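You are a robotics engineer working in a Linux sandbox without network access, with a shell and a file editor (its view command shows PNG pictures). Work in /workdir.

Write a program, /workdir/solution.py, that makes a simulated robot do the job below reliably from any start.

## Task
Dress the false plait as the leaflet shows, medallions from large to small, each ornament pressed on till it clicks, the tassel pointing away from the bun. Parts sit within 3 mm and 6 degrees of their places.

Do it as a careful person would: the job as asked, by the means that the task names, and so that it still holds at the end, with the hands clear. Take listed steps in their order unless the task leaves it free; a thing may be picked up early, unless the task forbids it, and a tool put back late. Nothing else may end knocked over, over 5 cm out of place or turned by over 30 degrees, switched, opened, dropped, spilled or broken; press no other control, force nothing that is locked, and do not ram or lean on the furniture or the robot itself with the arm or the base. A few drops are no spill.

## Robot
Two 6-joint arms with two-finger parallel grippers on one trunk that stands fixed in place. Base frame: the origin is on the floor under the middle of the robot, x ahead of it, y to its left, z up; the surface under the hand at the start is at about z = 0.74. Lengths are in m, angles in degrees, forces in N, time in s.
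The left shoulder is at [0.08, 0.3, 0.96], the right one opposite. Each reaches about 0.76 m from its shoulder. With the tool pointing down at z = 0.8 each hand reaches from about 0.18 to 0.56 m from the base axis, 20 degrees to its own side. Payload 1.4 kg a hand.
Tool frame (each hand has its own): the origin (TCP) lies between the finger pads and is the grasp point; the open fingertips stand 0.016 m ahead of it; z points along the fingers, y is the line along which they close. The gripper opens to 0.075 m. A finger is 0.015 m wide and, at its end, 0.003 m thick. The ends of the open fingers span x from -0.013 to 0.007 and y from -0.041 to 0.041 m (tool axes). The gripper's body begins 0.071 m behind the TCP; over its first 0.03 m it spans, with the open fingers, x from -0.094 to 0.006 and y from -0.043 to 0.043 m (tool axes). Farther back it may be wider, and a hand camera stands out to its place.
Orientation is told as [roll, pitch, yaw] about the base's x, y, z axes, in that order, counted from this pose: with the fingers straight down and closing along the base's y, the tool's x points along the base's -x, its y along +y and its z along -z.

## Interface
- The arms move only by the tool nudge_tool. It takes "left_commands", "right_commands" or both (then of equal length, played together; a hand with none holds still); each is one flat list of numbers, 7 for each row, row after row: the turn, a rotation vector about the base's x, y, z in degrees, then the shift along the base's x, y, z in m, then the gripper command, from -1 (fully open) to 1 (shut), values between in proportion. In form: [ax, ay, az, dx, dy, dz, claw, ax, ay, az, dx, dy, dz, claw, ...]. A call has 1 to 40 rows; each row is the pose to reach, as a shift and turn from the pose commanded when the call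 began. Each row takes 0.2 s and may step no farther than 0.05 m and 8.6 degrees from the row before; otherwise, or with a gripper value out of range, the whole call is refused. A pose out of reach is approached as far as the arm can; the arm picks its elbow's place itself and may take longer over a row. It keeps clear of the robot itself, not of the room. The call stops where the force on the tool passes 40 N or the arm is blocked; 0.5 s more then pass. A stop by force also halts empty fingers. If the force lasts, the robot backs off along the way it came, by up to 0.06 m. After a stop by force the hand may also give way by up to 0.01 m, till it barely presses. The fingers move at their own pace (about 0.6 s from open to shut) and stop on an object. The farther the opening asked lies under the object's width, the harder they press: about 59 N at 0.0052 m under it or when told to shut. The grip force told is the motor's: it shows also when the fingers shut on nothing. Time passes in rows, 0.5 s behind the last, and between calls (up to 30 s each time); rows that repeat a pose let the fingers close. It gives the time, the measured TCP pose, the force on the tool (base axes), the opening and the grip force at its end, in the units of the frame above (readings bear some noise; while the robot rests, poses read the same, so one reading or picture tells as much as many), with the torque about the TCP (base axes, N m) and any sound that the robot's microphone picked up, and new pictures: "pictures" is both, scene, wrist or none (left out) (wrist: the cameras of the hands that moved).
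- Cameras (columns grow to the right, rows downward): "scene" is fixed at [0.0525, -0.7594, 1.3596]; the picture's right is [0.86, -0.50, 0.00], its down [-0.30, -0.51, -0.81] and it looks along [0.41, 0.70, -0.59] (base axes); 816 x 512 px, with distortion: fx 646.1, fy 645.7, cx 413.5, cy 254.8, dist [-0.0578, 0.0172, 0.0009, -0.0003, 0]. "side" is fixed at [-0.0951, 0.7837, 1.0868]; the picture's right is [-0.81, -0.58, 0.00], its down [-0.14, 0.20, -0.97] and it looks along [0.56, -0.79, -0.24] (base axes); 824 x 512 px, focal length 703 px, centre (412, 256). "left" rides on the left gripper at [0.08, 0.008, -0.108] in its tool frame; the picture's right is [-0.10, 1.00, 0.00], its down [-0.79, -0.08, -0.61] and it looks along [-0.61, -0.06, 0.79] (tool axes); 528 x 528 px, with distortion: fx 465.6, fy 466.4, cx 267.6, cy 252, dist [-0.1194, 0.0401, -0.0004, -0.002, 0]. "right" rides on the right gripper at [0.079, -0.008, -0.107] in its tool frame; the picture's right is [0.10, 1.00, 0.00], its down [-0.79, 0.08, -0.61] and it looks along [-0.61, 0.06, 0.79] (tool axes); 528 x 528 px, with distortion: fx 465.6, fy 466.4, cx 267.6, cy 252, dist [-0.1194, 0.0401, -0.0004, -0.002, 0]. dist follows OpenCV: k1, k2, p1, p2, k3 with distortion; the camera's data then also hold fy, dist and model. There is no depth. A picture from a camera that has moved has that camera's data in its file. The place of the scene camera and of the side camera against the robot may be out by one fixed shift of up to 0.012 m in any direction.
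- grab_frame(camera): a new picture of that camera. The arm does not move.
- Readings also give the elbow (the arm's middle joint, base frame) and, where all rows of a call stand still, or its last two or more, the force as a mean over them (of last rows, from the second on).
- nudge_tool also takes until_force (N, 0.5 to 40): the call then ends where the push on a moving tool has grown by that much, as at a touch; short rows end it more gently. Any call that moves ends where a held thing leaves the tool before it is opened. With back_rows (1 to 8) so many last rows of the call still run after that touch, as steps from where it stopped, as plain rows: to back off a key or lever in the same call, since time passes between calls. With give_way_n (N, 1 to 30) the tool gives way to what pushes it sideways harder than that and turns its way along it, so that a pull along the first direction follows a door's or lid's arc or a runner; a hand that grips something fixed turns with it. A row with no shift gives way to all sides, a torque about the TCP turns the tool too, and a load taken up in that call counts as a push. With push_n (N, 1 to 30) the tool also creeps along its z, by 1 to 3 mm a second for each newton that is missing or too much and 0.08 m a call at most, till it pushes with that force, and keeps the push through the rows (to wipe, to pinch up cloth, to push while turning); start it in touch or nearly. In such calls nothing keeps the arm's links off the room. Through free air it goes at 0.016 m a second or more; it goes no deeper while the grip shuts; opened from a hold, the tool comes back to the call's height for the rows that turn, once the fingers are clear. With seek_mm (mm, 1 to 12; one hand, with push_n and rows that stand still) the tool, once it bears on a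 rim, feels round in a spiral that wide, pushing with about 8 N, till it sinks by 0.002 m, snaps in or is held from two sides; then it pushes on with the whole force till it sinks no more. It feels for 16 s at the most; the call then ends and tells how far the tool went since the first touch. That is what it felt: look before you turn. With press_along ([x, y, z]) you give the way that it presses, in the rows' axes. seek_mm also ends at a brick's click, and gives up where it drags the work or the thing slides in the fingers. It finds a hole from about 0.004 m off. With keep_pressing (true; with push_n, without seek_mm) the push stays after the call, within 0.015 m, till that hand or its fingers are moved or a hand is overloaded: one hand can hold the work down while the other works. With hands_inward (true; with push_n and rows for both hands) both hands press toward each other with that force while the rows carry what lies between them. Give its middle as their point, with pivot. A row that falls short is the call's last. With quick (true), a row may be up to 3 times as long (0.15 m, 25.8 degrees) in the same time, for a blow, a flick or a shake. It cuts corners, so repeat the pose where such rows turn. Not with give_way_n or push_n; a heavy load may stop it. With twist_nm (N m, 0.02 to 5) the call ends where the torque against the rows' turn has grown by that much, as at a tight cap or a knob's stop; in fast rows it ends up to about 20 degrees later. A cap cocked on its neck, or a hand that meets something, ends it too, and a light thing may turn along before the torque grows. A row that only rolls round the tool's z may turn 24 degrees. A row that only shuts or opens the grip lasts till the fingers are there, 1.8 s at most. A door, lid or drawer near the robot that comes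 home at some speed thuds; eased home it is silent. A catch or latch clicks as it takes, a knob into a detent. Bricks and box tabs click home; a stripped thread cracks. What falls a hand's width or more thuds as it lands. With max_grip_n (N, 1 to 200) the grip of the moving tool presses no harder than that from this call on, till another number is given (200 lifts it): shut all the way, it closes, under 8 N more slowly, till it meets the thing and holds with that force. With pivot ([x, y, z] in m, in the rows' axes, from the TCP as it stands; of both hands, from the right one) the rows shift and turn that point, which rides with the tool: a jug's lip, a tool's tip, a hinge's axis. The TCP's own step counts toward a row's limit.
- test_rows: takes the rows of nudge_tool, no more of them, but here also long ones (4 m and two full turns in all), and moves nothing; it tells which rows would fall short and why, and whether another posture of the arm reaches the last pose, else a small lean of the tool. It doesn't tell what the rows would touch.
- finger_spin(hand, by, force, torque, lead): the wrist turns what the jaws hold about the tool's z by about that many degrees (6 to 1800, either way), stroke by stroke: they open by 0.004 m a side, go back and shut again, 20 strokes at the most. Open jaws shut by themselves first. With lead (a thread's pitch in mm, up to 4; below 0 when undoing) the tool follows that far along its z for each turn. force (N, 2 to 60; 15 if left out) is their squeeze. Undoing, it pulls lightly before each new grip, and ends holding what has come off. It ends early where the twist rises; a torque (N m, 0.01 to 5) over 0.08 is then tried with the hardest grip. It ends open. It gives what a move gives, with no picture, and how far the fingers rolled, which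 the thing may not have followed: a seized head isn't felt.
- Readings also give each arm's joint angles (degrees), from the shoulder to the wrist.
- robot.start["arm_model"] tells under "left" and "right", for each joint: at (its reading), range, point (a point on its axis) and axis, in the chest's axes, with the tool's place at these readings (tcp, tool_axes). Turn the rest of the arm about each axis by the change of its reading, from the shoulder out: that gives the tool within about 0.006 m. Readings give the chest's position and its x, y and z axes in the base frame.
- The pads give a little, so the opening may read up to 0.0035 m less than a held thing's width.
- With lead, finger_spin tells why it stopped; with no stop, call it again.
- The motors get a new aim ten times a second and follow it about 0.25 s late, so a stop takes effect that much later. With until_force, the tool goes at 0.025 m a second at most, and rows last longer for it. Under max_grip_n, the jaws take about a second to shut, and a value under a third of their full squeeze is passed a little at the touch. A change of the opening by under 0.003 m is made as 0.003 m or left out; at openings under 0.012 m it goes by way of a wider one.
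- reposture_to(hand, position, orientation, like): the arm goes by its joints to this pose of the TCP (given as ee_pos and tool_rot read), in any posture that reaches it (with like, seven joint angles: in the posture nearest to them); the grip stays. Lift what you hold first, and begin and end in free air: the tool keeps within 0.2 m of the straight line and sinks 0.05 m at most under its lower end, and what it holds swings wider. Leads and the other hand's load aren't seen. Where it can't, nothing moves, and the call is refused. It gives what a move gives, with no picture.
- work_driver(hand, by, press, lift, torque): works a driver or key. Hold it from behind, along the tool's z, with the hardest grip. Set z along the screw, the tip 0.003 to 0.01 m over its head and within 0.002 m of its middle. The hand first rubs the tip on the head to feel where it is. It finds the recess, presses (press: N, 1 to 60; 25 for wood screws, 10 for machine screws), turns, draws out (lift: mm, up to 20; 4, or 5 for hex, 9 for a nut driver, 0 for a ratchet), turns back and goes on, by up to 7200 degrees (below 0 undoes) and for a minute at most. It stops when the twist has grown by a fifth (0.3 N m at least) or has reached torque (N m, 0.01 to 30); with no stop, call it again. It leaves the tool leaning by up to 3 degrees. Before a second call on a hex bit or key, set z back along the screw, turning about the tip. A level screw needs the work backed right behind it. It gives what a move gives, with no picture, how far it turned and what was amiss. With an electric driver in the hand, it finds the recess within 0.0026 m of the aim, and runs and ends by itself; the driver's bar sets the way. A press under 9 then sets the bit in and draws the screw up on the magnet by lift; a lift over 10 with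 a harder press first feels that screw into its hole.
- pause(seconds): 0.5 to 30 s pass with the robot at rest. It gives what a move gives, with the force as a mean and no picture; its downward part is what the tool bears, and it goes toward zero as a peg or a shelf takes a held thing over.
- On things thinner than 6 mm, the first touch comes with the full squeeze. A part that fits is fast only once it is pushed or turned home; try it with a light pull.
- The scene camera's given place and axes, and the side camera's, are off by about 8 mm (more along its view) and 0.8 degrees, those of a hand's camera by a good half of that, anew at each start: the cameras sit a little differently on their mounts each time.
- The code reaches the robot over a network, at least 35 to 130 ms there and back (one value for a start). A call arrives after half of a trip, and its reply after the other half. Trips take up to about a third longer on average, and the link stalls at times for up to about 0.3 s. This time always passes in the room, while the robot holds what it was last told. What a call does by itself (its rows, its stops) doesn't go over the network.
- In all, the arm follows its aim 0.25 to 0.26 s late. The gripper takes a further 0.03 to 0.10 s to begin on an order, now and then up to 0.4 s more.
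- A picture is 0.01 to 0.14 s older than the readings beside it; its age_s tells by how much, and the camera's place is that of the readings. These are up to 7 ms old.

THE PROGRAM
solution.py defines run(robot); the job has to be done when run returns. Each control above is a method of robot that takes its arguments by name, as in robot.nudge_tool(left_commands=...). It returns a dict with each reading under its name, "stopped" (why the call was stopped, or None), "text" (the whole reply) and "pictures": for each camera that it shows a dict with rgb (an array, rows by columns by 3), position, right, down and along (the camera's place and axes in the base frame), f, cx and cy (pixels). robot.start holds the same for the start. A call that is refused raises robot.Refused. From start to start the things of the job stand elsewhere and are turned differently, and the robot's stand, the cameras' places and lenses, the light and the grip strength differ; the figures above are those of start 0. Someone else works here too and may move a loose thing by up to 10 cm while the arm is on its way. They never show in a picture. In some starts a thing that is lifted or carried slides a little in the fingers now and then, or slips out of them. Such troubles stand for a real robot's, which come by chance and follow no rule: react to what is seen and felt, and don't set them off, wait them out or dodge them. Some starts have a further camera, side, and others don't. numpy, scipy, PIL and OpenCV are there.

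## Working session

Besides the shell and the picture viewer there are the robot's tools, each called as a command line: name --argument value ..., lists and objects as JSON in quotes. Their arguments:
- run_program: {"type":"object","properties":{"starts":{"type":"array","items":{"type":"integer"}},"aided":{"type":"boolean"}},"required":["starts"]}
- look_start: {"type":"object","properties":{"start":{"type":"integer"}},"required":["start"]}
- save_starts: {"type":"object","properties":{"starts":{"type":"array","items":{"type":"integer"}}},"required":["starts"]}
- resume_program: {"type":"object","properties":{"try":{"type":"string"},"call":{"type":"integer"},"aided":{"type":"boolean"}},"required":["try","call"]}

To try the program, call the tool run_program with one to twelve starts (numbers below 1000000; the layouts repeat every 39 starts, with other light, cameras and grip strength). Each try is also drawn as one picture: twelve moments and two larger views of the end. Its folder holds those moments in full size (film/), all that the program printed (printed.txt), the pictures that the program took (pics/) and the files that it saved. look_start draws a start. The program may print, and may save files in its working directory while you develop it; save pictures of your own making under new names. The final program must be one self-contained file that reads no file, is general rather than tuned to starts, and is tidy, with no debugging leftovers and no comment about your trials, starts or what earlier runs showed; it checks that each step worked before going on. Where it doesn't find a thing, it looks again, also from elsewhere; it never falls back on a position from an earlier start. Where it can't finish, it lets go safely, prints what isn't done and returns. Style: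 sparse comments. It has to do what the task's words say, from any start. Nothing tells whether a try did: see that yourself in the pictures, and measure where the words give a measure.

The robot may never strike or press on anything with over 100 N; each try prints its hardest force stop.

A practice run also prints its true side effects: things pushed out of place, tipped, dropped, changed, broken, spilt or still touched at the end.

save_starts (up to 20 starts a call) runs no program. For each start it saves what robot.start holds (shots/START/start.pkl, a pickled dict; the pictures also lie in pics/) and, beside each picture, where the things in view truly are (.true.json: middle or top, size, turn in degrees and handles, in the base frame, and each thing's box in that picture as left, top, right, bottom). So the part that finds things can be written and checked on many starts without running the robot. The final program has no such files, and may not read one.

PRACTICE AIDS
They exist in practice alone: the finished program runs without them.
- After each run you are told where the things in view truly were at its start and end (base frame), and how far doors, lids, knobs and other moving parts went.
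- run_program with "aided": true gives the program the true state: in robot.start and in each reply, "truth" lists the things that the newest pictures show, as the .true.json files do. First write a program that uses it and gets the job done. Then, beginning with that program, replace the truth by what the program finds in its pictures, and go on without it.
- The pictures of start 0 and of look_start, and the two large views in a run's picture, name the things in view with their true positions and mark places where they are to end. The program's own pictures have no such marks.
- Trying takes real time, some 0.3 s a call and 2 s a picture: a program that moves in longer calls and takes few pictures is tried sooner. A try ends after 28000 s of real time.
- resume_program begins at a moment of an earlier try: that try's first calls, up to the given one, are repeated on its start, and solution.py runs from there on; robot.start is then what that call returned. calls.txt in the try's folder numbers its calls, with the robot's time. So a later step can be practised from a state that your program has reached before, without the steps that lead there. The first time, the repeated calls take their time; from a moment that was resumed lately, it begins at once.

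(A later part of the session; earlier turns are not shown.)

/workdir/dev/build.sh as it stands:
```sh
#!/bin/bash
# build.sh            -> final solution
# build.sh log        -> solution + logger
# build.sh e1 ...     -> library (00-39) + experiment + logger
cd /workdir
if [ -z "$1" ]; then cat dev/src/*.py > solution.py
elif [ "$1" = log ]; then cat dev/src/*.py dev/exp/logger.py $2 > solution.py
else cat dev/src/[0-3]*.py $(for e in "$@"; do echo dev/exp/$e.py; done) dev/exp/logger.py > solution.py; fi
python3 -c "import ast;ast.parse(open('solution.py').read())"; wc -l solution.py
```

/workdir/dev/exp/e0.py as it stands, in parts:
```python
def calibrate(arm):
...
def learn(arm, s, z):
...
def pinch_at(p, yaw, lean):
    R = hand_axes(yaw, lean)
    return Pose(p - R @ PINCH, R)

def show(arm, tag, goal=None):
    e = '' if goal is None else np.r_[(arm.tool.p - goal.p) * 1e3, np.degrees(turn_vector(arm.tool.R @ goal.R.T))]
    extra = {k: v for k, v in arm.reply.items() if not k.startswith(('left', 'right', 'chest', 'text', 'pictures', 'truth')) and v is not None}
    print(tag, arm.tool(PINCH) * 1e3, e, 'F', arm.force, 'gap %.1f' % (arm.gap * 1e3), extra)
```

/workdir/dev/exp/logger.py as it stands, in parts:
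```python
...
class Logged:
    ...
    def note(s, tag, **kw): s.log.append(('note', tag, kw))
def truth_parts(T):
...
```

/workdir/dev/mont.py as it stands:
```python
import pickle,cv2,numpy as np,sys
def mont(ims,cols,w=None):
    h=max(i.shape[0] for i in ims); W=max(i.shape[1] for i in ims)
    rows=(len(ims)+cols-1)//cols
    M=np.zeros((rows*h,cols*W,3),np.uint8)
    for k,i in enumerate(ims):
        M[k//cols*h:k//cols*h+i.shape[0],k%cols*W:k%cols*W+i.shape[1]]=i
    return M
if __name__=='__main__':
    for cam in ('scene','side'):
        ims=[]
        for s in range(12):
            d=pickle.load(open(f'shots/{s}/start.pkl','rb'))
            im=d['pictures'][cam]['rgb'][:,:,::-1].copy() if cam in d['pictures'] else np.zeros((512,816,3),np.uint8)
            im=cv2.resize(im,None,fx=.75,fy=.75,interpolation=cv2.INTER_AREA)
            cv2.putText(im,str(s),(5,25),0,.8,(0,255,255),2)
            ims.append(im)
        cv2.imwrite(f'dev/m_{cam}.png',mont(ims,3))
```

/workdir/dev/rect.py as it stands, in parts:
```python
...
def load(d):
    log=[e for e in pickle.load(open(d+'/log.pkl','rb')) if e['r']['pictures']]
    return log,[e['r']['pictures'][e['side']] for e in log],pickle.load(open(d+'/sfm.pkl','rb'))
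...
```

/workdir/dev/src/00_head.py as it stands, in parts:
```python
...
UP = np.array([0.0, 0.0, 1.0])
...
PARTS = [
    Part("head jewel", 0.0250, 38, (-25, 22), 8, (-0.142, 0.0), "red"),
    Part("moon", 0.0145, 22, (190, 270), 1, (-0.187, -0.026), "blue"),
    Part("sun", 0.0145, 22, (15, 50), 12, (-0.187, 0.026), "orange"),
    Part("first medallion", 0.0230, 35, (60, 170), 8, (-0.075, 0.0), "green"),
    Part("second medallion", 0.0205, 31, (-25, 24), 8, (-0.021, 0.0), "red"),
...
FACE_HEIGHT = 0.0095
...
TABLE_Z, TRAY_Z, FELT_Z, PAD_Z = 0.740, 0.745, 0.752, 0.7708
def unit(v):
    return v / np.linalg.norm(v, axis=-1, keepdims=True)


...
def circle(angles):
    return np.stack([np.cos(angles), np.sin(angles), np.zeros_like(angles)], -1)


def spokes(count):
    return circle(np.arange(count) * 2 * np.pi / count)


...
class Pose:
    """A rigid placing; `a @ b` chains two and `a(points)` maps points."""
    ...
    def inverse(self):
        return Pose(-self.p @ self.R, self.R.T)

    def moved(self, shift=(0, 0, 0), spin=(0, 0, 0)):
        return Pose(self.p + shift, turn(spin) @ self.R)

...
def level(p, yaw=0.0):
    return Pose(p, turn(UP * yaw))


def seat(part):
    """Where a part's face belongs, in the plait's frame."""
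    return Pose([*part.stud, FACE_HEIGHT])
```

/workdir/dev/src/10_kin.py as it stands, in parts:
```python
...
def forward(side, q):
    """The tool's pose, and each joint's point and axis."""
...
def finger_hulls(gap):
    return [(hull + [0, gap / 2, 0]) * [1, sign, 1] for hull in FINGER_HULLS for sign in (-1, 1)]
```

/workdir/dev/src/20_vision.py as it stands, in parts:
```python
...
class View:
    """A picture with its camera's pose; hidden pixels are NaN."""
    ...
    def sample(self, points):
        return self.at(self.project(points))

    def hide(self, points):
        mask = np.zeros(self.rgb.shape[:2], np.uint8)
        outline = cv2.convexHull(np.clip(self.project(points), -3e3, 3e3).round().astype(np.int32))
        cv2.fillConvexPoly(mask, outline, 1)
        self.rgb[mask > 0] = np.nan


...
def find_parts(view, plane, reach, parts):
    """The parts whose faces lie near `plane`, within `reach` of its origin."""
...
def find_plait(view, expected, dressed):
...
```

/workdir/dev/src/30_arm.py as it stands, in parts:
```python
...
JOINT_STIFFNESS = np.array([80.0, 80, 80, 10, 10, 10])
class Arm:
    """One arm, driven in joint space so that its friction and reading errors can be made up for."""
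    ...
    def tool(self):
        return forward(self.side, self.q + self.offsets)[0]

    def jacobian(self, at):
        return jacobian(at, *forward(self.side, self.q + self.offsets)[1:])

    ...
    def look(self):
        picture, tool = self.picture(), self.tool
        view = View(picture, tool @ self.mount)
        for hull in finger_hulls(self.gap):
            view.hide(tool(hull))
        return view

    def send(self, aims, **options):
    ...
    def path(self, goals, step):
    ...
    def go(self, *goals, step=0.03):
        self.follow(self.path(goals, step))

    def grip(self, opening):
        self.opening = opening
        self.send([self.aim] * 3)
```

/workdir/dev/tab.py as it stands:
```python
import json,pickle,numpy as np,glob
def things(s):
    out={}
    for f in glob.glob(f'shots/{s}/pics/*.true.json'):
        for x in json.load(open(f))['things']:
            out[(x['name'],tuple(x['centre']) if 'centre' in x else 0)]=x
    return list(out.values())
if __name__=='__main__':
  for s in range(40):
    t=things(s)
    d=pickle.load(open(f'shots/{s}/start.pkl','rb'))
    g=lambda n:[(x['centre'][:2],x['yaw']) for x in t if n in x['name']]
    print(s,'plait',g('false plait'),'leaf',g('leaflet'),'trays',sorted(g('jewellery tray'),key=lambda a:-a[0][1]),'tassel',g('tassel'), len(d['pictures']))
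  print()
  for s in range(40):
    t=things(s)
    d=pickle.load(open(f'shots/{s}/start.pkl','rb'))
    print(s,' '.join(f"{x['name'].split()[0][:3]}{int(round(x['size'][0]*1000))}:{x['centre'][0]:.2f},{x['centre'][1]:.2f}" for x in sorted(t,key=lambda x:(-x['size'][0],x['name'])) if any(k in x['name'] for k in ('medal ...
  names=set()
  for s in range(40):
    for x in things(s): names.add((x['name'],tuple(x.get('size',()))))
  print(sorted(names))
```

```bash
cd /workdir && cat > dev/t7.py <<'EOF'
import sys;sys.path.insert(0,'dev')
from t3 import *
M=pickle.load(open('dev/moves.pkl','rb'))
for s in (0,5,7,14):
  for side in ('left','right'):
    L=[m for m in M if m['s']==s and m['side']==side]
    W=np.array([m['way'] for m in L]); lead=np.array([m['peak']-m['q'] for m in L])
    P=np.array([np.median(lead[W[:,j]>.99,j]) for j in range(6)]);N=np.array([np.median(lead[W[:,j]<-.99,j]) for j in range(6)])
    E=[]
    for m,w,l in zip(L,W,lead):
        if (abs(w[1:4])<.99).any(): continue
        ex=np.where(abs(w)>.99,np.where(w>0,P,N)-l,0)
        t,p,a=forward(side,m['q']); e=jacobian(t.p,p,a)@ex*[1e3,1e3,1e3,57,57,57]
        if abs(ex).max()<.03:E.append(e)
        if s==0 and side=='left': print((t.p-forward(side,m['path'][0])[0].p)*1e3,e,np.degrees(ex[1:4]),np.degrees(m['q'][1:4]))
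    print(s,side,np.std(E,0))
EOF
python3 dev/t7.py
```

```text
[53.9 49.5 37. ] [ 1.11  0.53  3.13  0.25 -0.42  0.1 ] [-0.13 -0.34  0.  ] [-18.34  38.06 -70.2 ]
[  95.    22.6 -158.8] [-1.03  0.66 -2.83 -0.05  0.12 -0.32] [ 0.2   0.36 -0.4 ] [ 30.6   9.2 -64.6]
[ -0.1   2.5 -35.3] [ 1.33 -0.22  1.7  -0.3  -0.18  0.19] [-0.06 -0.27  0.13] [ 33.16  15.68 -73.98]
[ 0.5 -1.9 -2.7] [-0.39 -0.44  1.23  0.1  -0.14 -0.04] [-0.33  0.27 -0.11] [ 33.62  14.82 -75.21]
[ 1.5  1.  30.7] [ 1.41  0.28  1.92  0.09 -0.44  0.01] [-0.25  0.04 -0.24] [ 33.82  16.08 -76.57]
[-9.2 -2.3 22.3] [-2.6  -0.83 -3.45  0.07  0.51  0.  ] [ 0.21  0.42 -0.15] [ 25.77  25.89 -85.18]
[  9.7   2.4 -11.1] [ 0.11 -1.   -0.3   0.04  0.23 -0.07] [ 0.15 -0.24  0.31] [ 32.89  14.36 -73.31]
[-7.8  0.4 -5.6] [ 0.06  0.85 -1.16  0.03  0.23 -0.08] [ 0.32 -0.29  0.21] [ 32.83  15.68 -73.52]
[3.6 0.5 2.7] [-0.49  0.63 -0.32 -0.02  0.05  0.05] [ 0.01  0.05 -0.  ] [ 32.78  15.2  -73.61]
[-5.6 -1.5 -6.2] [-0.2  -0.18 -0.09 -0.09  0.02  0.17] [-0.01  0.03  0.  ] [ 32.84  15.94 -74.03]
[ 4.  -0.3 70.8] [ 1.94  0.4   1.76  0.03 -0.15  0.  ] [ 0.1  -0.57  0.32] [ 29.7   11.95 -67.72]
[ 10.8 -86.7   3.7] [-2.57 -0.54 -6.22 -0.13  0.71 -0.15] [ 0.6   0.42 -0.31] [ 29.59  11.3  -67.48]
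[ -5.4   1.4 -34.9] [ 1.23 -0.38  1.19  0.02 -0.08  0.12] [ 0.   -0.3   0.18] [ 30.65  20.56 -80.38]
[ 1.1 -3.4 -2.8] [-0.86 -0.85  0.6  -0.06 -0.06 -0.12] [-0.26  0.29 -0.09] [ 32.22  17.53 -77.74]
[ 1.8 -0.4 30.5] [ 1.63 -0.19  1.58 -0.11 -0.12  0.2 ] [ 0.01 -0.42  0.3 ] [ 32.6   18.49 -78.78]
[-11.    1.3  23.3] [-3.88  0.18 -3.28  0.11  0.42 -0.15] [-0.03  0.79 -0.34] [ 23.96  29.13 -88.18]
[  9.2  -0.9 -13.4] [-2.49  0.34 -0.62  0.04  0.02  0.29] [-0.35  0.75 -0.37] [ 31.23  17.87 -76.38]
[-7.1 -0.9 -4.2] [-3.01  0.04 -0.71  0.01  0.43  0.  ] [-0.19  0.38  0.24] [ 31.2   18.7  -75.97]
[5.7 3.  5.1] [-1.15 -0.68  0.34 -0.13  0.25 -0.08] [-0.1  -0.01  0.36] [ 31.21  17.45 -75.35]
[-6.9 -7.3 -5.6] [ 0.51 -1.68 -0.62 -0.02  0.41 -0.11] [ 0.41 -0.65  0.65] [ 31.18  18.8  -75.85]
[ 4.5 -1.6 68.4] [ 1.73 -0.02 -0.1  -0.   -0.34  0.  ] [ 0.12 -0.05 -0.42] [ 28.27  14.96 -70.5 ]
[-78.8  91.    5.8] [-1.27  0.48 -0.87 -0.01  0.4   0.23] [ 0.18 -0.08  0.29] [ 23.1   18.79 -57.05]
[ -9.7  -0.  -38.3] [-0.34 -0.53 -0.74 -0.01  0.02  0.02] [ 0.03  0.16 -0.19] [ 23.32  29.29 -69.15]
[ 12.2 -31.1  -2.1] [-0.23 -0.11  0.62 -0.02 -0.   -0.18] [-0.13  0.02  0.11] [ 26.19  25.21 -68.13]
[ 5.5  1.  34.9] [ 5.26  0.42  5.89 -0.01 -0.75 -0.04] [-0.38 -0.98  0.63] [ 26.05  25.93 -69.44]
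[-9.4 -0.5 26.5] [ 1.47  0.73  3.04  0.21 -0.2  -0.23] [-0.28 -0.42  0.48] [ 16.01  34.81 -75.58]
[  8.7  -1.8 -21.2] [-0.87  0.59 -0.22 -0.06  0.23  0.26] [ 0.06 -0.06  0.24] [ 26.04  24.25 -66.46]
[-1.   1.7  0.1] [-0.72 -0.79  0.01 -0.    0.05 -0.13] [-0.11  0.17 -0.01] [ 26.03  24.22 -66.21]
[-9.2 -4.4 -5.5] [-0.99 -0.33 -2.77 -0.06  0.43 -0.07] [ 0.5  -0.03 -0.03] [ 25.76  26.1  -66.82]
[5.2 0.8 1.7] [-0.05 -0.01 -1.02  0.01 -0.04  0.  ] [ 0.1   0.14 -0.28] [ 25.83  25.6  -67.29]
[ 7.3  0.6 71.7] [ 0.98  0.39  2.53  0.1  -0.13  0.02] [-0.2  -0.37  0.41] [ 21.68  22.28 -60.13]
[ 50.5 -16.   11.1] [ 2.57 -2.38  0.86 -0.09 -0.31 -0.05] [ 0.15 -0.37 -0.09] [ 25.01  15.64 -63.32]
[-20.2   2.  -44.9] [-3.16 -2.39 -0.86 -0.13  0.24  0.03] [-0.34  0.74 -0.21] [ 25.7   27.29 -75.68]
[ 6.4 -1.5 -2.5] [-1.89  0.54 -0.18  0.06  0.15 -0.12] [-0.21  0.35  0.  ] [ 28.33  23.11 -73.61]
[ 4.5  1.3 29.8] [ 4.2   0.43  0.93  0.06 -0.56  0.  ] [ 0.26 -0.55 -0.28] [ 29.19  23.13 -75.1 ]
[-9.9 -1.8 27. ] [-0.12 -0.36 -0.97 -0.03 -0.04 -0.05] [ 0.09  0.16 -0.29] [ 19.59  32.71 -82.45]
[  7.2   0.7 -16.8] [ 0.09 -0.19 -0.23  0.07  0.03 -0.03] [ 0.06 -0.03 -0.  ] [ 27.76  22.35 -72.2 ]
[-3.3  0.3 -1.8] [ 2.12  0.12  2.21  0.01 -0.29  0.05] [-0.1  -0.39  0.2 ] [ 27.67  22.89 -71.95]
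[ 4.6  0.6 68.8] [ 0.82  0.08  0.34  0.02 -0.24  0.  ] [-0.05  0.05 -0.24] [ 24.26  19.81 -66.06]
[-35.3 -46.6   5. ] [-3.82 -0.13 -0.8  -0.05  0.15 -0.26] [-0.53  0.95 -0.27] [ 20.59  22.92 -60.08]
[ -8.    3.4 -36.9] [ 0.95  1.08  0.3  -0.02  0.    0.1 ] [ 0.12 -0.28  0.17] [ 20.76  33.68 -74.52]
[ 3.6 -4.1 -3.8] [-1.23  0.48  0.08 -0.01  0.12 -0.22] [-0.15  0.2   0.07] [ 24.47  28.45 -70.09]
[ 4.6  0.9 31.6] [ 4.16  0.7   2.71 -0.23 -0.73  0.07] [-0.16 -0.44 -0.15] [ 24.89  28.84 -71.39]
[-8.9 -0.9 27.8] [ 0.87 -0.18  1.34  0.   -0.1  -0.03] [-0.09 -0.24  0.23] [ 14.67  37.32 -76.94]
[  4.1   1.2 -20.8] [-1.94  0.1  -0.39  0.02  0.22 -0.06] [-0.13  0.29  0.07] [ 23.82  28.31 -68.64]
[9.9 0.2 2.6] [ 2.54 -0.01  0.64 -0.   -0.2   0.01] [ 0.22 -0.5   0.08] [ 24.41  27.52 -68.67]
[-9.9  2.  -3.8] [-4.32  0.66 -2.13  0.08  0.83 -0.18] [0.12 0.35 0.35] [ 24.31  28.6  -68.04]
[ 3.2 -0.4  0.6] [-1.09  0.58 -4.23 -0.02  0.33  0.18] [ 0.64  0.21 -0.51] [ 24.3   28.51 -68.64]
[ 6.4  0.3 67.2] [ 1.58  1.19 -1.28 -0.01 -0.24  0.2 ] [ 0.26  0.   -0.5 ] [ 20.51  25.19 -62.32]
0 left [2.06 0.75 2.03 0.09 0.33 0.14]
0 right [2.   0.76 1.85 0.08 0.38 0.15]
5 left [1.57 0.84 1.93 0.17 0.34 0.14]
5 right [1.78 0.42 1.64 0.09 0.36 0.13]
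7 left [1.73 0.94 1.81 0.15 0.34 0.19]
7 right [1.93 1.02 2.2  0.18 0.33 0.18]
14 left [1.46 0.54 1.04 0.08 0.28 0.14]
14 right [1.38 0.62 1.21 0.12 0.31 0.13]
```

```bash
cd /workdir && cat > dev/exp/e3.py <<'EOF'
def run(robot):
    rng = np.random.default_rng(1)
    arm = Arm(robot, 'left')
    arm.go(pinch_at([.42, .3, .83], 0, .35))
    for rep, (sg, n, st) in enumerate(((1, 25, .2), (-1, 35, .2), (1, 35, .2), (-1, 7, 1.), (1, 7, 1.), (-1, 2, 3.5), (1, 2, 3.5), (-1, 1, 7), (1, 1, 7), (-1, 1, 7), (1, 1, 7))):
        for k in range(n):
            arm.send([arm.aim + np.radians([.3, -1, 1, -1, .5, .5]) * sg * st])
            robot.note('ramp', rep=rep, aim=arm.aim, q=arm.q)
    S = np.radians([[.58, 1.4, .8, 1.25, 1.0, 1.0], [.58, 1.55, 1.1, 1.3, 1.0, 1.0]])
    for trial in range(16):
        goal = pinch_at([.42, .2, .83] + rng.normal(size=3) * (.012 if trial % 4 < 2 else .003), -.2, .35)
        target = inverse('left', goal, arm.q); way = np.zeros(6); aim = arm.aim
        for it in range(6):
            miss = target - arm.q
            new = np.sign(miss) * (np.abs(miss) > np.radians(.05))
            aim = np.where(new == 0, arm.q, np.where(new == way, aim + miss, target + new * .75 * np.where(new > 0, *S)))
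            way = new
            arm.send([arm.aim + (aim - arm.aim) * s for s in ((.5, .85, 1) if it == 0 else (.8, 1))])
            robot.note('settle', trial=trial, it=it, target=target, q=arm.q, aim=aim, err=arm.tool.p - goal.p)
EOF
dev/build.sh e0 e3
```

```text
685 solution.py
```

run_program --starts '[0]' --aided true

```text
start 0: the program ran to its end; ended at 94 s after 115 calls; force stops 0; side effects: none; picture: runs/011_start0/film.png
truly, at the start (base frame, m): false plait middle [0.355, 0.006, 0.759], turned -93.0 degrees; large head jewel middle [0.461, -0.395, 0.75], turned -90.0 degrees; sun ornament middle [0.414, 0.293, 0.75], turned -89.0 degrees; moon ornament middle [0.374, -0.31, 0.75], turned -90.0 degrees; large medallion middle [0.499, 0.382, 0.75], turned -89.0 degrees; large medallion middle [0.501, 0.297, 0.75], turned -89.0 degrees; medium medallion middle [0.466, -0.31, 0.75], turned -90.0 degrees; small medallion middle [0.412, 0.383, 0.75], turned -89.0 degrees; small medallion middle [0.455, 0.339, 0.75], turned -89.0 degrees; plait tassel middle [0.381, -0.388, 0.754], turned -90.0 degrees; jewellery tray middle [0.458, 0.339, 0.745], turned -89.0 degrees; jewellery tray middle [0.421, -0.355, 0.745], turned -90.0 degrees; school bottle middle [0.318, -0.63, 0.813], turned -90.0 degrees; plait leaflet middle [0.572, -0.026, 0.873], turned -90.0 degrees; folded uniform t-shirt middle [0.19, 0.655, 0.771], turned -89.0 degrees; folded uniform t-shirt middle [0.193, 0.659, 0.75], turned -91.0 degrees
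truly, at the end (base frame, m): false plait middle [0.355, 0.006, 0.759], turned -93.0 degrees; large head jewel middle [0.461, -0.395, 0.75], turned -90.0 degrees; sun ornament middle [0.414, 0.293, 0.75], turned -89.0 degrees; moon ornament middle [0.374, -0.31, 0.75], turned -90.0 degrees; large medallion middle [0.499, 0.382, 0.75], turned -89.0 degrees; large medallion middle [0.501, 0.297, 0.75], turned -89.0 degrees; medium medallion middle [0.466, -0.31, 0.75], turned -90.0 degrees; small medallion middle [0.412, 0.383, 0.75], turned -89.0 degrees; small medallion middle [0.455, 0.339, 0.75], turned -89.0 degrees; plait tassel middle [0.381, -0.388, 0.754], turned -90.0 degrees; jewellery tray middle [0.458, 0.339, 0.745], turned -89.0 degrees; jewellery tray middle [0.421, -0.355, 0.745], turned -90.0 degrees; school bottle middle [0.318, -0.63, 0.813], turned -90.0 degrees; plait leaflet middle [0.572, -0.026, 0.873], turned -90.0 degrees; folded uniform t-shirt middle [0.19, 0.655, 0.771], turned -89.0 degrees; folded uniform t-shirt middle [0.193, 0.659, 0.75], turned -91.0 degrees
~^^^^^^^^^^^^^^^^^^^^^^^^^^^^^^^^^^^^^^^^^^^^^^^^^^^^^^^^^^^^^^^^
  File "solution.py", line 654, in call
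    try: r = f(**kw)
             ~^^^^^^
           ~~~~~~~~~~~~^^
Refused: row 1 steps farther than a row can; nothing moved
```

```bash
cd /workdir && cat > dev/t8.py <<'EOF'
import sys;sys.path.insert(0,'dev')
from t3 import *
from mont import mont
log=pickle.load(open('runs/011_start0/log.pkl','rb'))
R=[k for n,t,k in log if t=='ramp']; ims=[]
for j in (0,1,2,3):
    im=np.full((350,700,3),255,np.uint8); q=np.degrees([r['q'][j] for r in R]); l=np.degrees([r['aim'][j]-r['q'][j] for r in R])
    P=np.c_[30+(q-q.min())*110,175-l*70].astype(int); cv2.line(im,(0,175),(700,175),(0,0,0))
    for k in range(1,len(R)):
        rep=R[k]['rep']; c=[(255,0,0),(0,150,0),(0,0,255),(200,0,200),(200,0,200)][rep] if rep<5 else (0,0,0)
        if rep<3: cv2.line(im,tuple(P[k-1]),tuple(P[k]),c)
        cv2.circle(im,tuple(P[k]),3,c,-1)
    ims.append(im)
cv2.imwrite('dev/a.png',mont(ims,2))
S=[k for n,t,k in log if t=='settle']
for t in range(16): print(*[(k['err']*1e3).round(1) for k in S if k['trial']==t])
EOF
python3 dev/t8.py
```

```text
(no output)
```

View /workdir/dev/a.png

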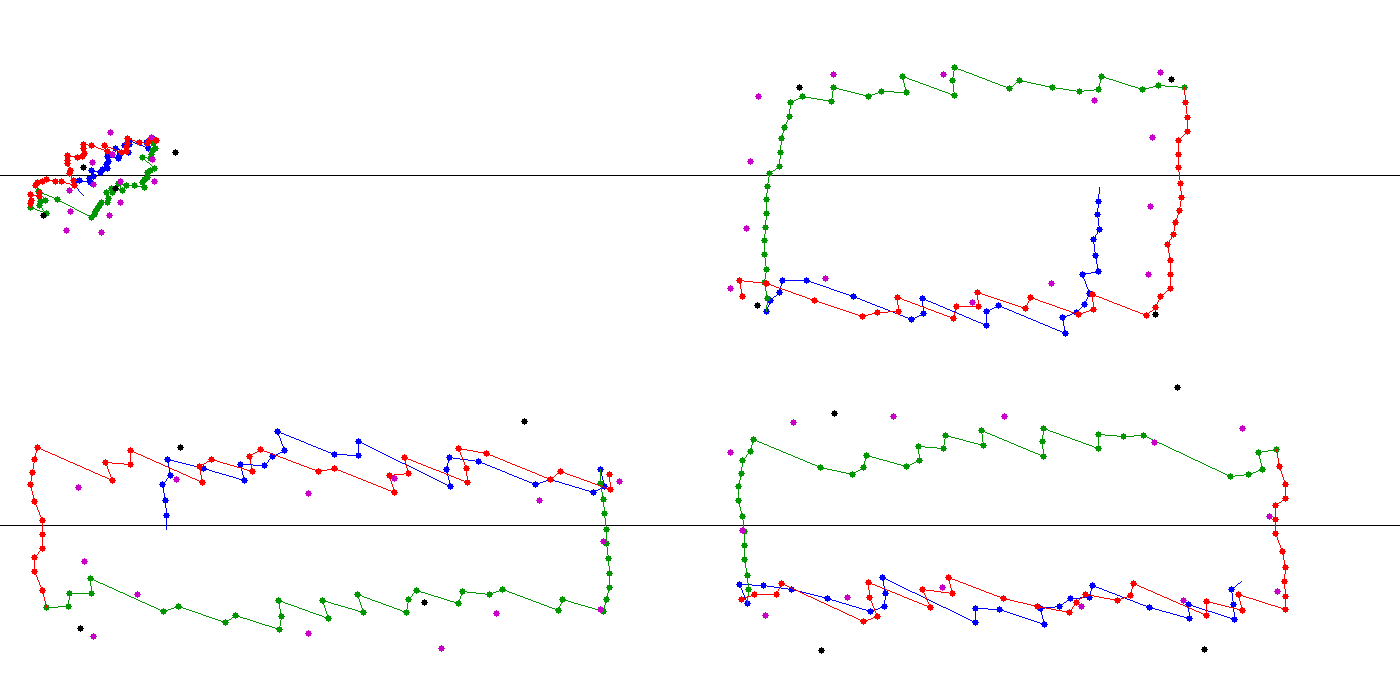

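```bash
cd /workdir && cat > dev/exp/e4.py <<'EOF'
S = np.radians([[.58, 1.4, .8, 1.25, 1.0, 1.0], [.58, 1.55, 1.1, 1.3, 1.0, 1.0]])
def follow(self, path):
    way, aims = np.zeros(6), [self.q]
    for before, after in zip(path, path[1:]):
        way = np.clip(way + (after - before) / np.radians(0.15), -1, 1)
        aims.append(after + way * np.where(way > 0, *S))
    self.send(aims + [aims[-1]] * 2 + [path[-1]])
Arm.follow = follow
def run(robot):
    arm = Arm(robot, 'left')
    calibrate(arm)
    dressed = []
    T0 = truth_parts(robot.start['truth'])
    plait = T0['plait']
    for part in (PARTS[3], PARTS[7]):
        lean = np.radians(22); target = PARTS[3] if part is PARTS[3] else PARTS[0]
        at = T0[part]
        arm.opening = 2 * part.radius + .024
        for h in (.08, .035):
            arm.go(pinch_at(np.r_[at.p[:2], TRAY_Z + .006 + h], 0, lean))
            at = learn(arm, find_parts(arm.look(), level(at.p), .06, [part])[part], TRAY_Z + FACE_HEIGHT)
        goal = pinch_at(at.p - UP * (FACE_HEIGHT - .005), 0, lean)
        arm.go(goal, step=.008); show(arm, 'down', goal); arm.grip(0)
        hold = arm.tool.inverse() @ level(at.p); hold.p[1] = 0
        arm.go(goal.moved(.07 * UP))
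        for h in (.05, .035):
            arm.go(level(plait(seat(target).p + h * UP), (arm.tool @ hold).yaw) @ hold.inverse())
            view = arm.look()
            view.hide((arm.tool @ hold)(np.vstack([spokes(24) * (part.radius + .001) + z * UP for z in (.002, -FACE_HEIGHT)])))
            plait = learn(arm, find_plait(view, plait, dressed), PAD_Z + .002)
        goal = level(plait(seat(target).p), (arm.tool @ hold).yaw) @ hold.inverse()
        off = lambda: ((arm.tool @ hold).p - plait(seat(target).p)) * 1e3
        for r, a in [(0, 0), (0, 0)] + [(r, a) for r in (2, 3, 4, 5) for a in (0, 90, 180, 270)] + [(7, 90), (0, 0)]:
            d = circle(np.radians(float(a))) * r * .001
            arm.go(goal.moved(d + .014 * UP), step=.01); arm.go(goal.moved(d + .005 * UP), step=.004)
            o = f'r{r} a{a} {off().round(1)}'; q0 = arm.q
            for F in (5, 8, 11):
                arm.send([q0 + arm.jacobian((goal @ hold).p)[2] * -F / JOINT_STIFFNESS + np.linalg.solve(arm.jacobian((goal @ hold).p), [0, 0, -.003, 0, 0, 0])] * 2)
                o += f' -> {off().round(1)} {arm.force[2]:.0f}N {arm.reply.get("heard", "")}'
            print(o)
            arm.send([arm.q] * 1)
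            if 'snap' in o: break
            arm.go(arm.tool.moved(.012 * UP))
        else:
            arm.go(goal, step=.004); q0 = arm.q
            for F in range(6, 26, 2):
                arm.send([q0 + arm.jacobian((goal @ hold).p)[2] * -F / JOINT_STIFFNESS] * 2)
                print(f'f{F} {off().round(1)} {arm.force} {arm.reply.get("heard", "")}')
                if arm.reply.get('heard'): break
            arm.send(list(np.linspace(arm.aim, arm.q, 4)))
            arm.look(); print(truth_parts(robot.last['truth'])[part].raw)
            q0 = arm.q
            for F in (3, 5, 7):
                arm.send([q0 + arm.jacobian((goal @ hold).p)[2] * F / JOINT_STIFFNESS] * 2)
                print(f'pull {F} {off().round(1)} {arm.force} {arm.reply.get("heard", "")}')
            arm.send([q0] * 2)
        arm.grip(2 * part.radius + .01)
        arm.go(goal.moved(.06 * UP), step=.015)
        dressed = [PARTS[3]]
EOF
dev/build.sh e0 e4
```

```text
725 solution.py
```

run_program --starts '[0]' --aided true

```text
start 0: the program ran to its end; ended at 439 s after 342 calls; force stops 0; side effects: none; picture: runs/012_start0/film.png
truly, at the start (base frame, m): false plait middle [0.355, 0.006, 0.759], turned -93.0 degrees; large head jewel middle [0.461, -0.395, 0.75], turned -90.0 degrees; sun ornament middle [0.414, 0.293, 0.75], turned -89.0 degrees; moon ornament middle [0.374, -0.31, 0.75], turned -90.0 degrees; large medallion middle [0.499, 0.382, 0.75], turned -89.0 degrees; large medallion middle [0.501, 0.297, 0.75], turned -89.0 degrees; medium medallion middle [0.466, -0.31, 0.75], turned -90.0 degrees; small medallion middle [0.412, 0.383, 0.75], turned -89.0 degrees; small medallion middle [0.455, 0.339, 0.75], turned -89.0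 degrees; plait tassel middle [0.381, -0.388, 0.754], turned -90.0 degrees; jewellery tray middle [0.458, 0.339, 0.745], turned -89.0 degrees; jewellery tray middle [0.421, -0.355, 0.745], turned -90.0 degrees; school bottle middle [0.318, -0.63, 0.813], turned -90.0 degrees; plait leaflet middle [0.572, -0.026, 0.873], turned -90.0 degrees; folded uniform t-shirt middle [0.19, 0.655, 0.771], turned -89.0 degrees; folded uniform t-shirt middle [0.193, 0.659, 0.75], turned -91.0 degrees
truly, at the end (base frame, m): false plait middle [0.353, 0.007, 0.759], turned -92.0 degrees; large head jewel middle [0.461, -0.395, 0.75], turned -90.0 degrees; sun ornament middle [0.414, 0.293, 0.75], turned -89.0 degrees; moon ornament middle [0.374, -0.31, 0.75], turned -90.0 degrees; large medallion middle [0.356, 0.082, 0.779], turned -87.0 degrees; large medallion middle [0.502, 0.297, 0.75], turned -89.0 degrees; medium medallion middle [0.466, -0.31, 0.75], turned -90.0 degrees; small medallion middle [0.412, 0.383, 0.75], turned -89.0 degrees; small medallion middle [0.359, 0.149, 0.778], turned -88.0 degrees; plait tassel middle [0.381, -0.388, 0.754], turned -90.0 degrees; jewellery tray middle [0.458, 0.339, 0.745], turned -89.0 degrees; jewellery tray middle [0.421, -0.355, 0.745], turned -90.0 degrees; plait leaflet middle [0.572, -0.026, 0.873], turned -90.0 degrees; school bottle middle [0.318, -0.63, 0.813], turned -90.0 degrees; bottle leaflet middle [0.517, -0.76, 0.873], turned -90.0 degrees
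```

```bash
cd /workdir && cat runs/012_start0/out.txt
```

```text
mount [ 7.83  0.14 -1.7 ] [array([ 7.83,  0.15, -1.71]), array([ 7.82,  0.15, -1.7 ])]
  learn [-2.67 -0.8   2.14] [1.1  0.5  0.47] [ 0.   -0.18  0.53  1.68 -0.27  0.24] 45
  learn [-0.83  0.01  0.34] [1.04 0.41 0.41] [ 0.   -0.09  0.48  1.85 -0.22  0.24] 40
down [490.41 380.99 751.64] [ 0.31  0.94  1.37  0.08 -0.15 -0.11] F [ 0.3  0.6 -0.3] gap 70.0 {'time_s': 11.9}
  learn [-3.21  0.86  0.74] [1.01 0.3  0.3 ] [ 0.   -0.46  1.29  1.94 -0.63 -1.39] 84
  learn [-1.31  0.27  0.01] [1.01 0.3  0.3 ] [ 0.   -0.47  1.45  1.91 -0.56 -1.44] 78
r0 a0 [0.1 0.2 4.9] -> [-0.7  1.3  3.4] 3N  -> [-0.8  0.4  0.8] 6N  -> [-0.9  0.7  0.3] 8N 
r0 a0 [0.2 1.7 4.1] -> [-0.4  1.5  1.8] 2N  -> [-0.8  1.3  0.4] 7N  -> [-1.4  1.3 -0.1] 8N 
r2 a0 [ 1.3 -0.2  4.6] -> [-1.1 -0.3  2.4] 3N  -> [-1.4 -0.2  0.7] 6N  -> [-1.9  0.1  0.1] 7N 
r2 a90 [-0.5  1.8  3.9] -> [-1.2  0.7  1.4] 3N  -> [-1.5  0.8  0.6] 7N  -> [-1.7  1.2  0.1] 8N 
r2 a180 [-1.4  0.9  5. ] -> [-1.9  2.3  3.9] 2N  -> [-2.8  1.8  3.1] 6N  -> [-2.1  1.3  0.4] 8N 
r2 a270 [-0.1 -0.6  5.5] -> [-2.2  1.8  3.3] 4N  -> [-2.4  1.   0.6] 5N  -> [-3.2  0.6  0.3] 7N 
r3 a0 [2.3 0.4 5.4] -> [-0.4  1.6  3.3] 4N  -> [-1.9  1.   0.8] 4N  -> [-2.4  1.   0.3] 7N 
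r3 a90 [-0.5  2.4  4.8] -> [-1.3  3.7  3.5] 3N  -> [-2.   2.9  2.5] 4N  -> [-2.6  1.8  0.1] 8N 
r3 a180 [-2.   0.6  6.3] -> [-3.8  2.3  4.6] 3N  -> [-4.8  1.6  3.7] 6N  -> [-4.8  1.1  2.7] 8N 
r3 a270 [-0.7 -1.6  4.9] -> [-2.   0.1  3.2] 4N  -> [-2.3  1.2  0.9] 5N  -> [-2.8  1.4  0.2] 8N 
r4 a0 [ 5.2 -1.3  6.3] -> [ 4.2 -0.7  5.1] 6N  -> [ 3.8 -0.7  4.8] 9N  -> [ 3.1 -1.2  4.2] 12N 
r4 a90 [0.1 4.  4.4] -> [-0.5  4.   3.7] 2N  -> [-1.4  3.8  2.9] 5N  -> [-2.2  2.9  0.2] 9N 
r4 a180 [-3.5 -0.4  4.7] -> [-4.1 -0.2  3.8] 4N  -> [-4.1  0.   2.8] 6N  -> [-4.   0.5 -0. ] 12N 
r4 a270 [ 0.2 -2.9  6.8] -> [-0.2 -2.2  6. ] 2N  -> [-4.   0.7  2.5] 2N  -> [-4.2  0.9  0.8] 5N 
r5 a0 [ 5.7 -1.   5.9] -> [ 4.5 -1.5  5.1] 5N  -> [ 3.7 -1.9  4.9] 8N  -> [ 3.5 -1.5  4. ] 10N 
r5 a90 [0.4 4.6 5.9] -> [-1.1  4.4  5.1] 5N  -> [-0.9  5.4  4.4] 8N  -> [-0.8  5.7  4. ] 11N 
r5 a180 [-7.2  1.3  5.6] -> [-7.9  0.9  5.1] 6N  -> [-8.7  1.1  4.9] 7N  -> [-8.9  0.9  4.1] 10N 
r5 a270 [-0.8 -4.   6. ] -> [-1.6 -3.8  5.3] 4N  -> [-1.6 -3.7  4.6] 7N  -> [-2.3 -4.1  4.1] 10N 
r7 a90 [-1.2  6.7  5.7] -> [-2.4  6.7  4.8] 6N  -> [-2.8  6.6  4.5] 9N  -> [-3.3  6.6  4. ] 10N 
r0 a0 [-0.2  1.4  4. ] -> [-2.7  1.9  2.3] 2N  -> [-2.9  2.3  0.8] 6N  -> [-3.5  2.4  0.2] 8N 
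f6 [-2.2  0.4  1. ] [ 0.1 -0.1  5.1] 
f8 [-2.6  0.4  0.6] [-0.4  0.6  6.6] 
f10 [-2.7  0.9  0.5] [-0.9  0.8  7.1] 
f12 [-3.1  1.   0.1] [-0.9  1.1  9. ] 
f14 [-3.2  0.9 -0.6] [-0.9  0.4 10.3] 
f16 [-3.7  0.7 -0.9] [ 0.8 -1.3 12.1] 
f18 [-4.7  1.3 -1. ] [ 1.4 -1.4 13.7] 
f20 [-5.2  1.4 -1.4] [ 0.6 -0.2 15.1] 
f22 [-6.   1.7 -2.7] [ 2.2 -1.1 16.9] snap
{'name': 'large medallion', 'centre': [0.356, 0.082, 0.779], 'size': [0.046, 0.046, 0.011], 'yaw': -87.0, 'tilt': 0, 'foot_top_z': [0.773, 0.784]}
pull 3 [-1.5  0.6  1.1] [ 0.   0.5 -1. ] 
pull 5 [-1.2  0.7  1.3] [-1.4  0.7 -3.6] 
pull 7 [-1.   0.6  1.6] [-0.4  0.2 -5.2] 
  learn [ 4.43 -0.25 -0.01] [1.34 0.87 0.82] [ 0.   -0.62  1.21  2.   -0.67 -1.8 ] 46
  learn [ 1.18 -0.17  0.54] [1.16 0.64 0.61] [ 0.   -0.76  1.31  2.06 -0.63 -1.65] 41
down [442.12 337.42 751.76] [-0.23  0.45  2.61 -0.06  0.26  0.28] F [-0.5  0.3  3.2] gap 49.5 {'time_s': 229.1}
  learn [-2.05  0.03 -0.83] [1.04 0.31 0.3 ] [ 0.   -1.22  2.13  1.52 -0.34 -1.44] 81
  learn [-0.96  0.1   0.06] [1.04 0.3  0.3 ] [ 0.   -1.22  2.23  1.5  -0.31 -1.47] 72
r0 a0 [0.4 0.8 6.1] -> [-1.4  1.9  3.4] 4N  -> [-1.8  1.7  3. ] 7N  -> [-2.1  1.7  2.7] 10N 
r0 a0 [0.8 0.1 4.8] -> [-0.7  1.2  3. ] 4N  -> [-1.   1.3  2.7] 4N  -> [ 0.1 -0.1 -0.2] 7N 
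r2 a0 [ 0.9 -0.5  4.7] -> [ 0.2 -0.5  4.1] 2N  -> [-1.2  0.4  2.4] 4N  -> [-0.8  0.1  0.9] 6N 
r2 a90 [-0.4  2.4  4.2] -> [-1.3  1.7  3.5] 4N  -> [-1.6  1.8  3.1] 8N  -> [-2.5  1.2  2.8] 12N 
r2 a180 [-2.9  2.2  4. ] -> [-3.2  2.3  3.3] 6N  -> [-3.6  2.3  2.8] 8N  -> [-4.2  2.5  2.3] 11N 
r2 a270 [ 1.6 -1.5  4.9] -> [0.6 0.2 2.2] 2N  -> [-0.1  0.2  1.6] 5N  -> [-0.4  0.1  1.1] 7N 
r3 a0 [ 3.2 -0.2  4.9] -> [0.2 1.2 2.3] 4N  -> [-0.1  1.4  1.7] 5N  -> [ 0.7  1.3 -0.4] 6N 
r3 a90 [-0.8  3.3  5.6] -> [-2.5  4.3  4.3] 3N  -> [-4.2  5.4  2.9] 8N  -> [-4.6  5.3  2.5] 10N 
r3 a180 [-3.3  0.1  4.4] -> [-4.3 -0.5  3.3] 6N  -> [-4.8 -0.6  2.9] 9N  -> [-5.  -0.5  2.4] 12N 
r3 a270 [ 1.3 -2.5  4.9] -> [ 0.4 -1.2  2.4] 4N  -> [ 0.2 -1.   1.7] 6N  -> [-0.6 -1.1  1.2] 7N 
r4 a0 [4.2 0.6 4.2] -> [1.  1.8 1.6] 3N  -> [1.3 1.4 0.5] 6N  -> [ 1.1  0.8 -2.6] 5N 
r4 a90 [-0.   4.6  4.8] -> [-2.1  5.5  3. ] 5N  -> [-2.4  5.4  2.6] 8N  -> [-2.8  5.6  2.5] 12N 
r4 a180 [-4.4  1.5  4.3] -> [-5.1  2.8  3.2] 6N  -> [-5.6  2.6  2.8] 7N  -> [-6.1  2.5  2.4] 10N 
r4 a270 [ 0.2 -2.7  4.8] -> [-1.  -1.3  3.4] 4N  -> [-1.4 -1.2  3. ] 7N  -> [-2.1 -1.8  2.7] 10N 
r5 a0 [5.2 1.5 5.2] -> [3.6 2.6 1.5] 3N  -> [3.1 2.5 1.1] 5N  -> [ 1.8  1.7 -0.4] 5N 
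r5 a90 [-1.5  5.6  3.8] -> [-2.3  5.6  2.8] 7N  -> [-2.6  5.8  2.5] 10N  -> [-3.2  5.4  2.2] 14N 
r5 a180 [-3.8  0.6  4.4] -> [-4.2  1.3  3.1] 8N  -> [-4.7  1.2  2.8] 9N  -> [-5.3  1.2  2.1] 12N 
r5 a270 [ 0.9 -4.1  4.1] -> [ 0.5 -3.8  3.3] 6N  -> [ 0.1 -3.7  2.9] 10N  -> [-0.1 -3.7  2.7] 11N 
r7 a90 [1.  7.5 3.9] -> [0.3 7.1 2.9] 7N  -> [0.1 7.4 2.4] 9N  -> [-0.4  7.3  2.4] 12N 
r0 a0 [1.3 1.7 4.1] -> [0.6 3.  2.3] 4N  -> [0.3 2.9 1.8] 7N  -> [0.1 2.8 1.2] 8N 
f6 [ 1.9  1.1 -0.4] [ 1.6 -3.1  1.8] 
f8 [ 1.4  0.9 -0.7] [ 1.2 -0.8  3.3] 
f10 [ 1.1  1.2 -1.2] [ 1.6 -2.9  2.9] 
f12 [ 0.7  0.9 -2.4] [ 2.2 -1.1  6.7] 
f14 [-0.4  0.2 -2.8] [ 0.8  0.  10.6] 
f16 [-0.5  0.5 -3. ] [ 1.8 -1.  10.9] 
f18 [-1.2  0.8 -3.7] [ 0.2  0.2 12.9] 
f20 [-1.3  1.4 -4. ] [ 1.1 -0.6 15.1] 
f22 [-1.6  1.4 -4.4] [ 0.3 -2.2 16.6] 
f24 [-2.   1.3 -4.7] [-0.3 -1.2 17.3] 
{'name': 'small medallion', 'centre': [0.358, 0.149, 0.779], 'size': [0.026, 0.026, 0.011], 'yaw': -88.0, 'tilt': 0, 'foot_top_z': [0.773, 0.784]}
pull 3 [ 2.9  0.9 -1. ] [-0.1 -0.5 -1.6] 
pull 5 [ 3.7  0.7 -0.7] [-1.9 -0.3 -1.9] 
pull 7 [ 3.9  0.7 -0.4] [-2.4  0.4 -3. ] 
```

```bash
cd /workdir
cat > dev/t9.py <<'EOF'
import sys;sys.path.insert(0,'dev')
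from t3 import *
from mont import mont
def closeups(s):
    log=pickle.load(open(f'runs/010_start{s}/log.pkl','rb')); out=[]
    for i,(n,tag,kw) in enumerate(log):
        if n=='note' and tag=='pic':
            _,k,r=log[i-1]; pic=r['pictures'][k['camera']]; tool=Pose(**kw['tool']); v=View(pic,tool@Pose(**kw['mount']))
            for h in finger_hulls(kw['gap']): v.hide(tool(h))
            T=truth_parts(r['truth']['things'] if isinstance(r['truth'],dict) else r['truth'])
            out.append(dict(view=v,tool=tool,part=PARTS[kw['part']],held=kw['held'],at=Pose(**kw['at']),s=s,pic=pic,true=T.get(PARTS[kw['part']])))
    return out
if __name__=='__main__':
    ims=[]
    C=closeups(0)
    for part in PARTS:
        c=[c for c in C if c['part'] is part][0]
        sg=find_parts(c['view'],level(c['at'].p),.06,[part])[part]
        st=(np.arange(520)-260)*.0001
        g=np.stack(np.broadcast_arrays(st[None,:],-st[:,None],0.),-1)
        im=np.nan_to_num(c['view'].sample(sg.pose(g)))[:,:,::-1].astype(np.uint8).copy()
        for k in range(-25,26):
            cv2.line(im,(260+k*10,260-(5 if k%5==0 else 2)),(260+k*10,260),(0,0,0)); cv2.line(im,(260-(5 if k%5==0 else 2),260+k*10),(260,260+k*10),(0,0,0))
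        ims.append(im); print(part.name,unit(sg.pose.inverse()(c['view'].camera.p)))
    cv2.imwrite('dev/a.png',mont(ims,3))
EOF
python3 dev/t9.py
```

```text
head jewel [-0.61 -0.07  0.79]
moon [ 0.01 -0.47  0.88]
sun [-0.54  0.07  0.84]
first medallion [-0.64  0.1   0.76]
second medallion [-0.64  0.1   0.77]
third medallion [-0.62 -0.07  0.78]
fourth medallion [-0.51  0.07  0.86]
fifth medallion [-0.55  0.07  0.83]
tassel [ 0.47 -0.22  0.85]
```

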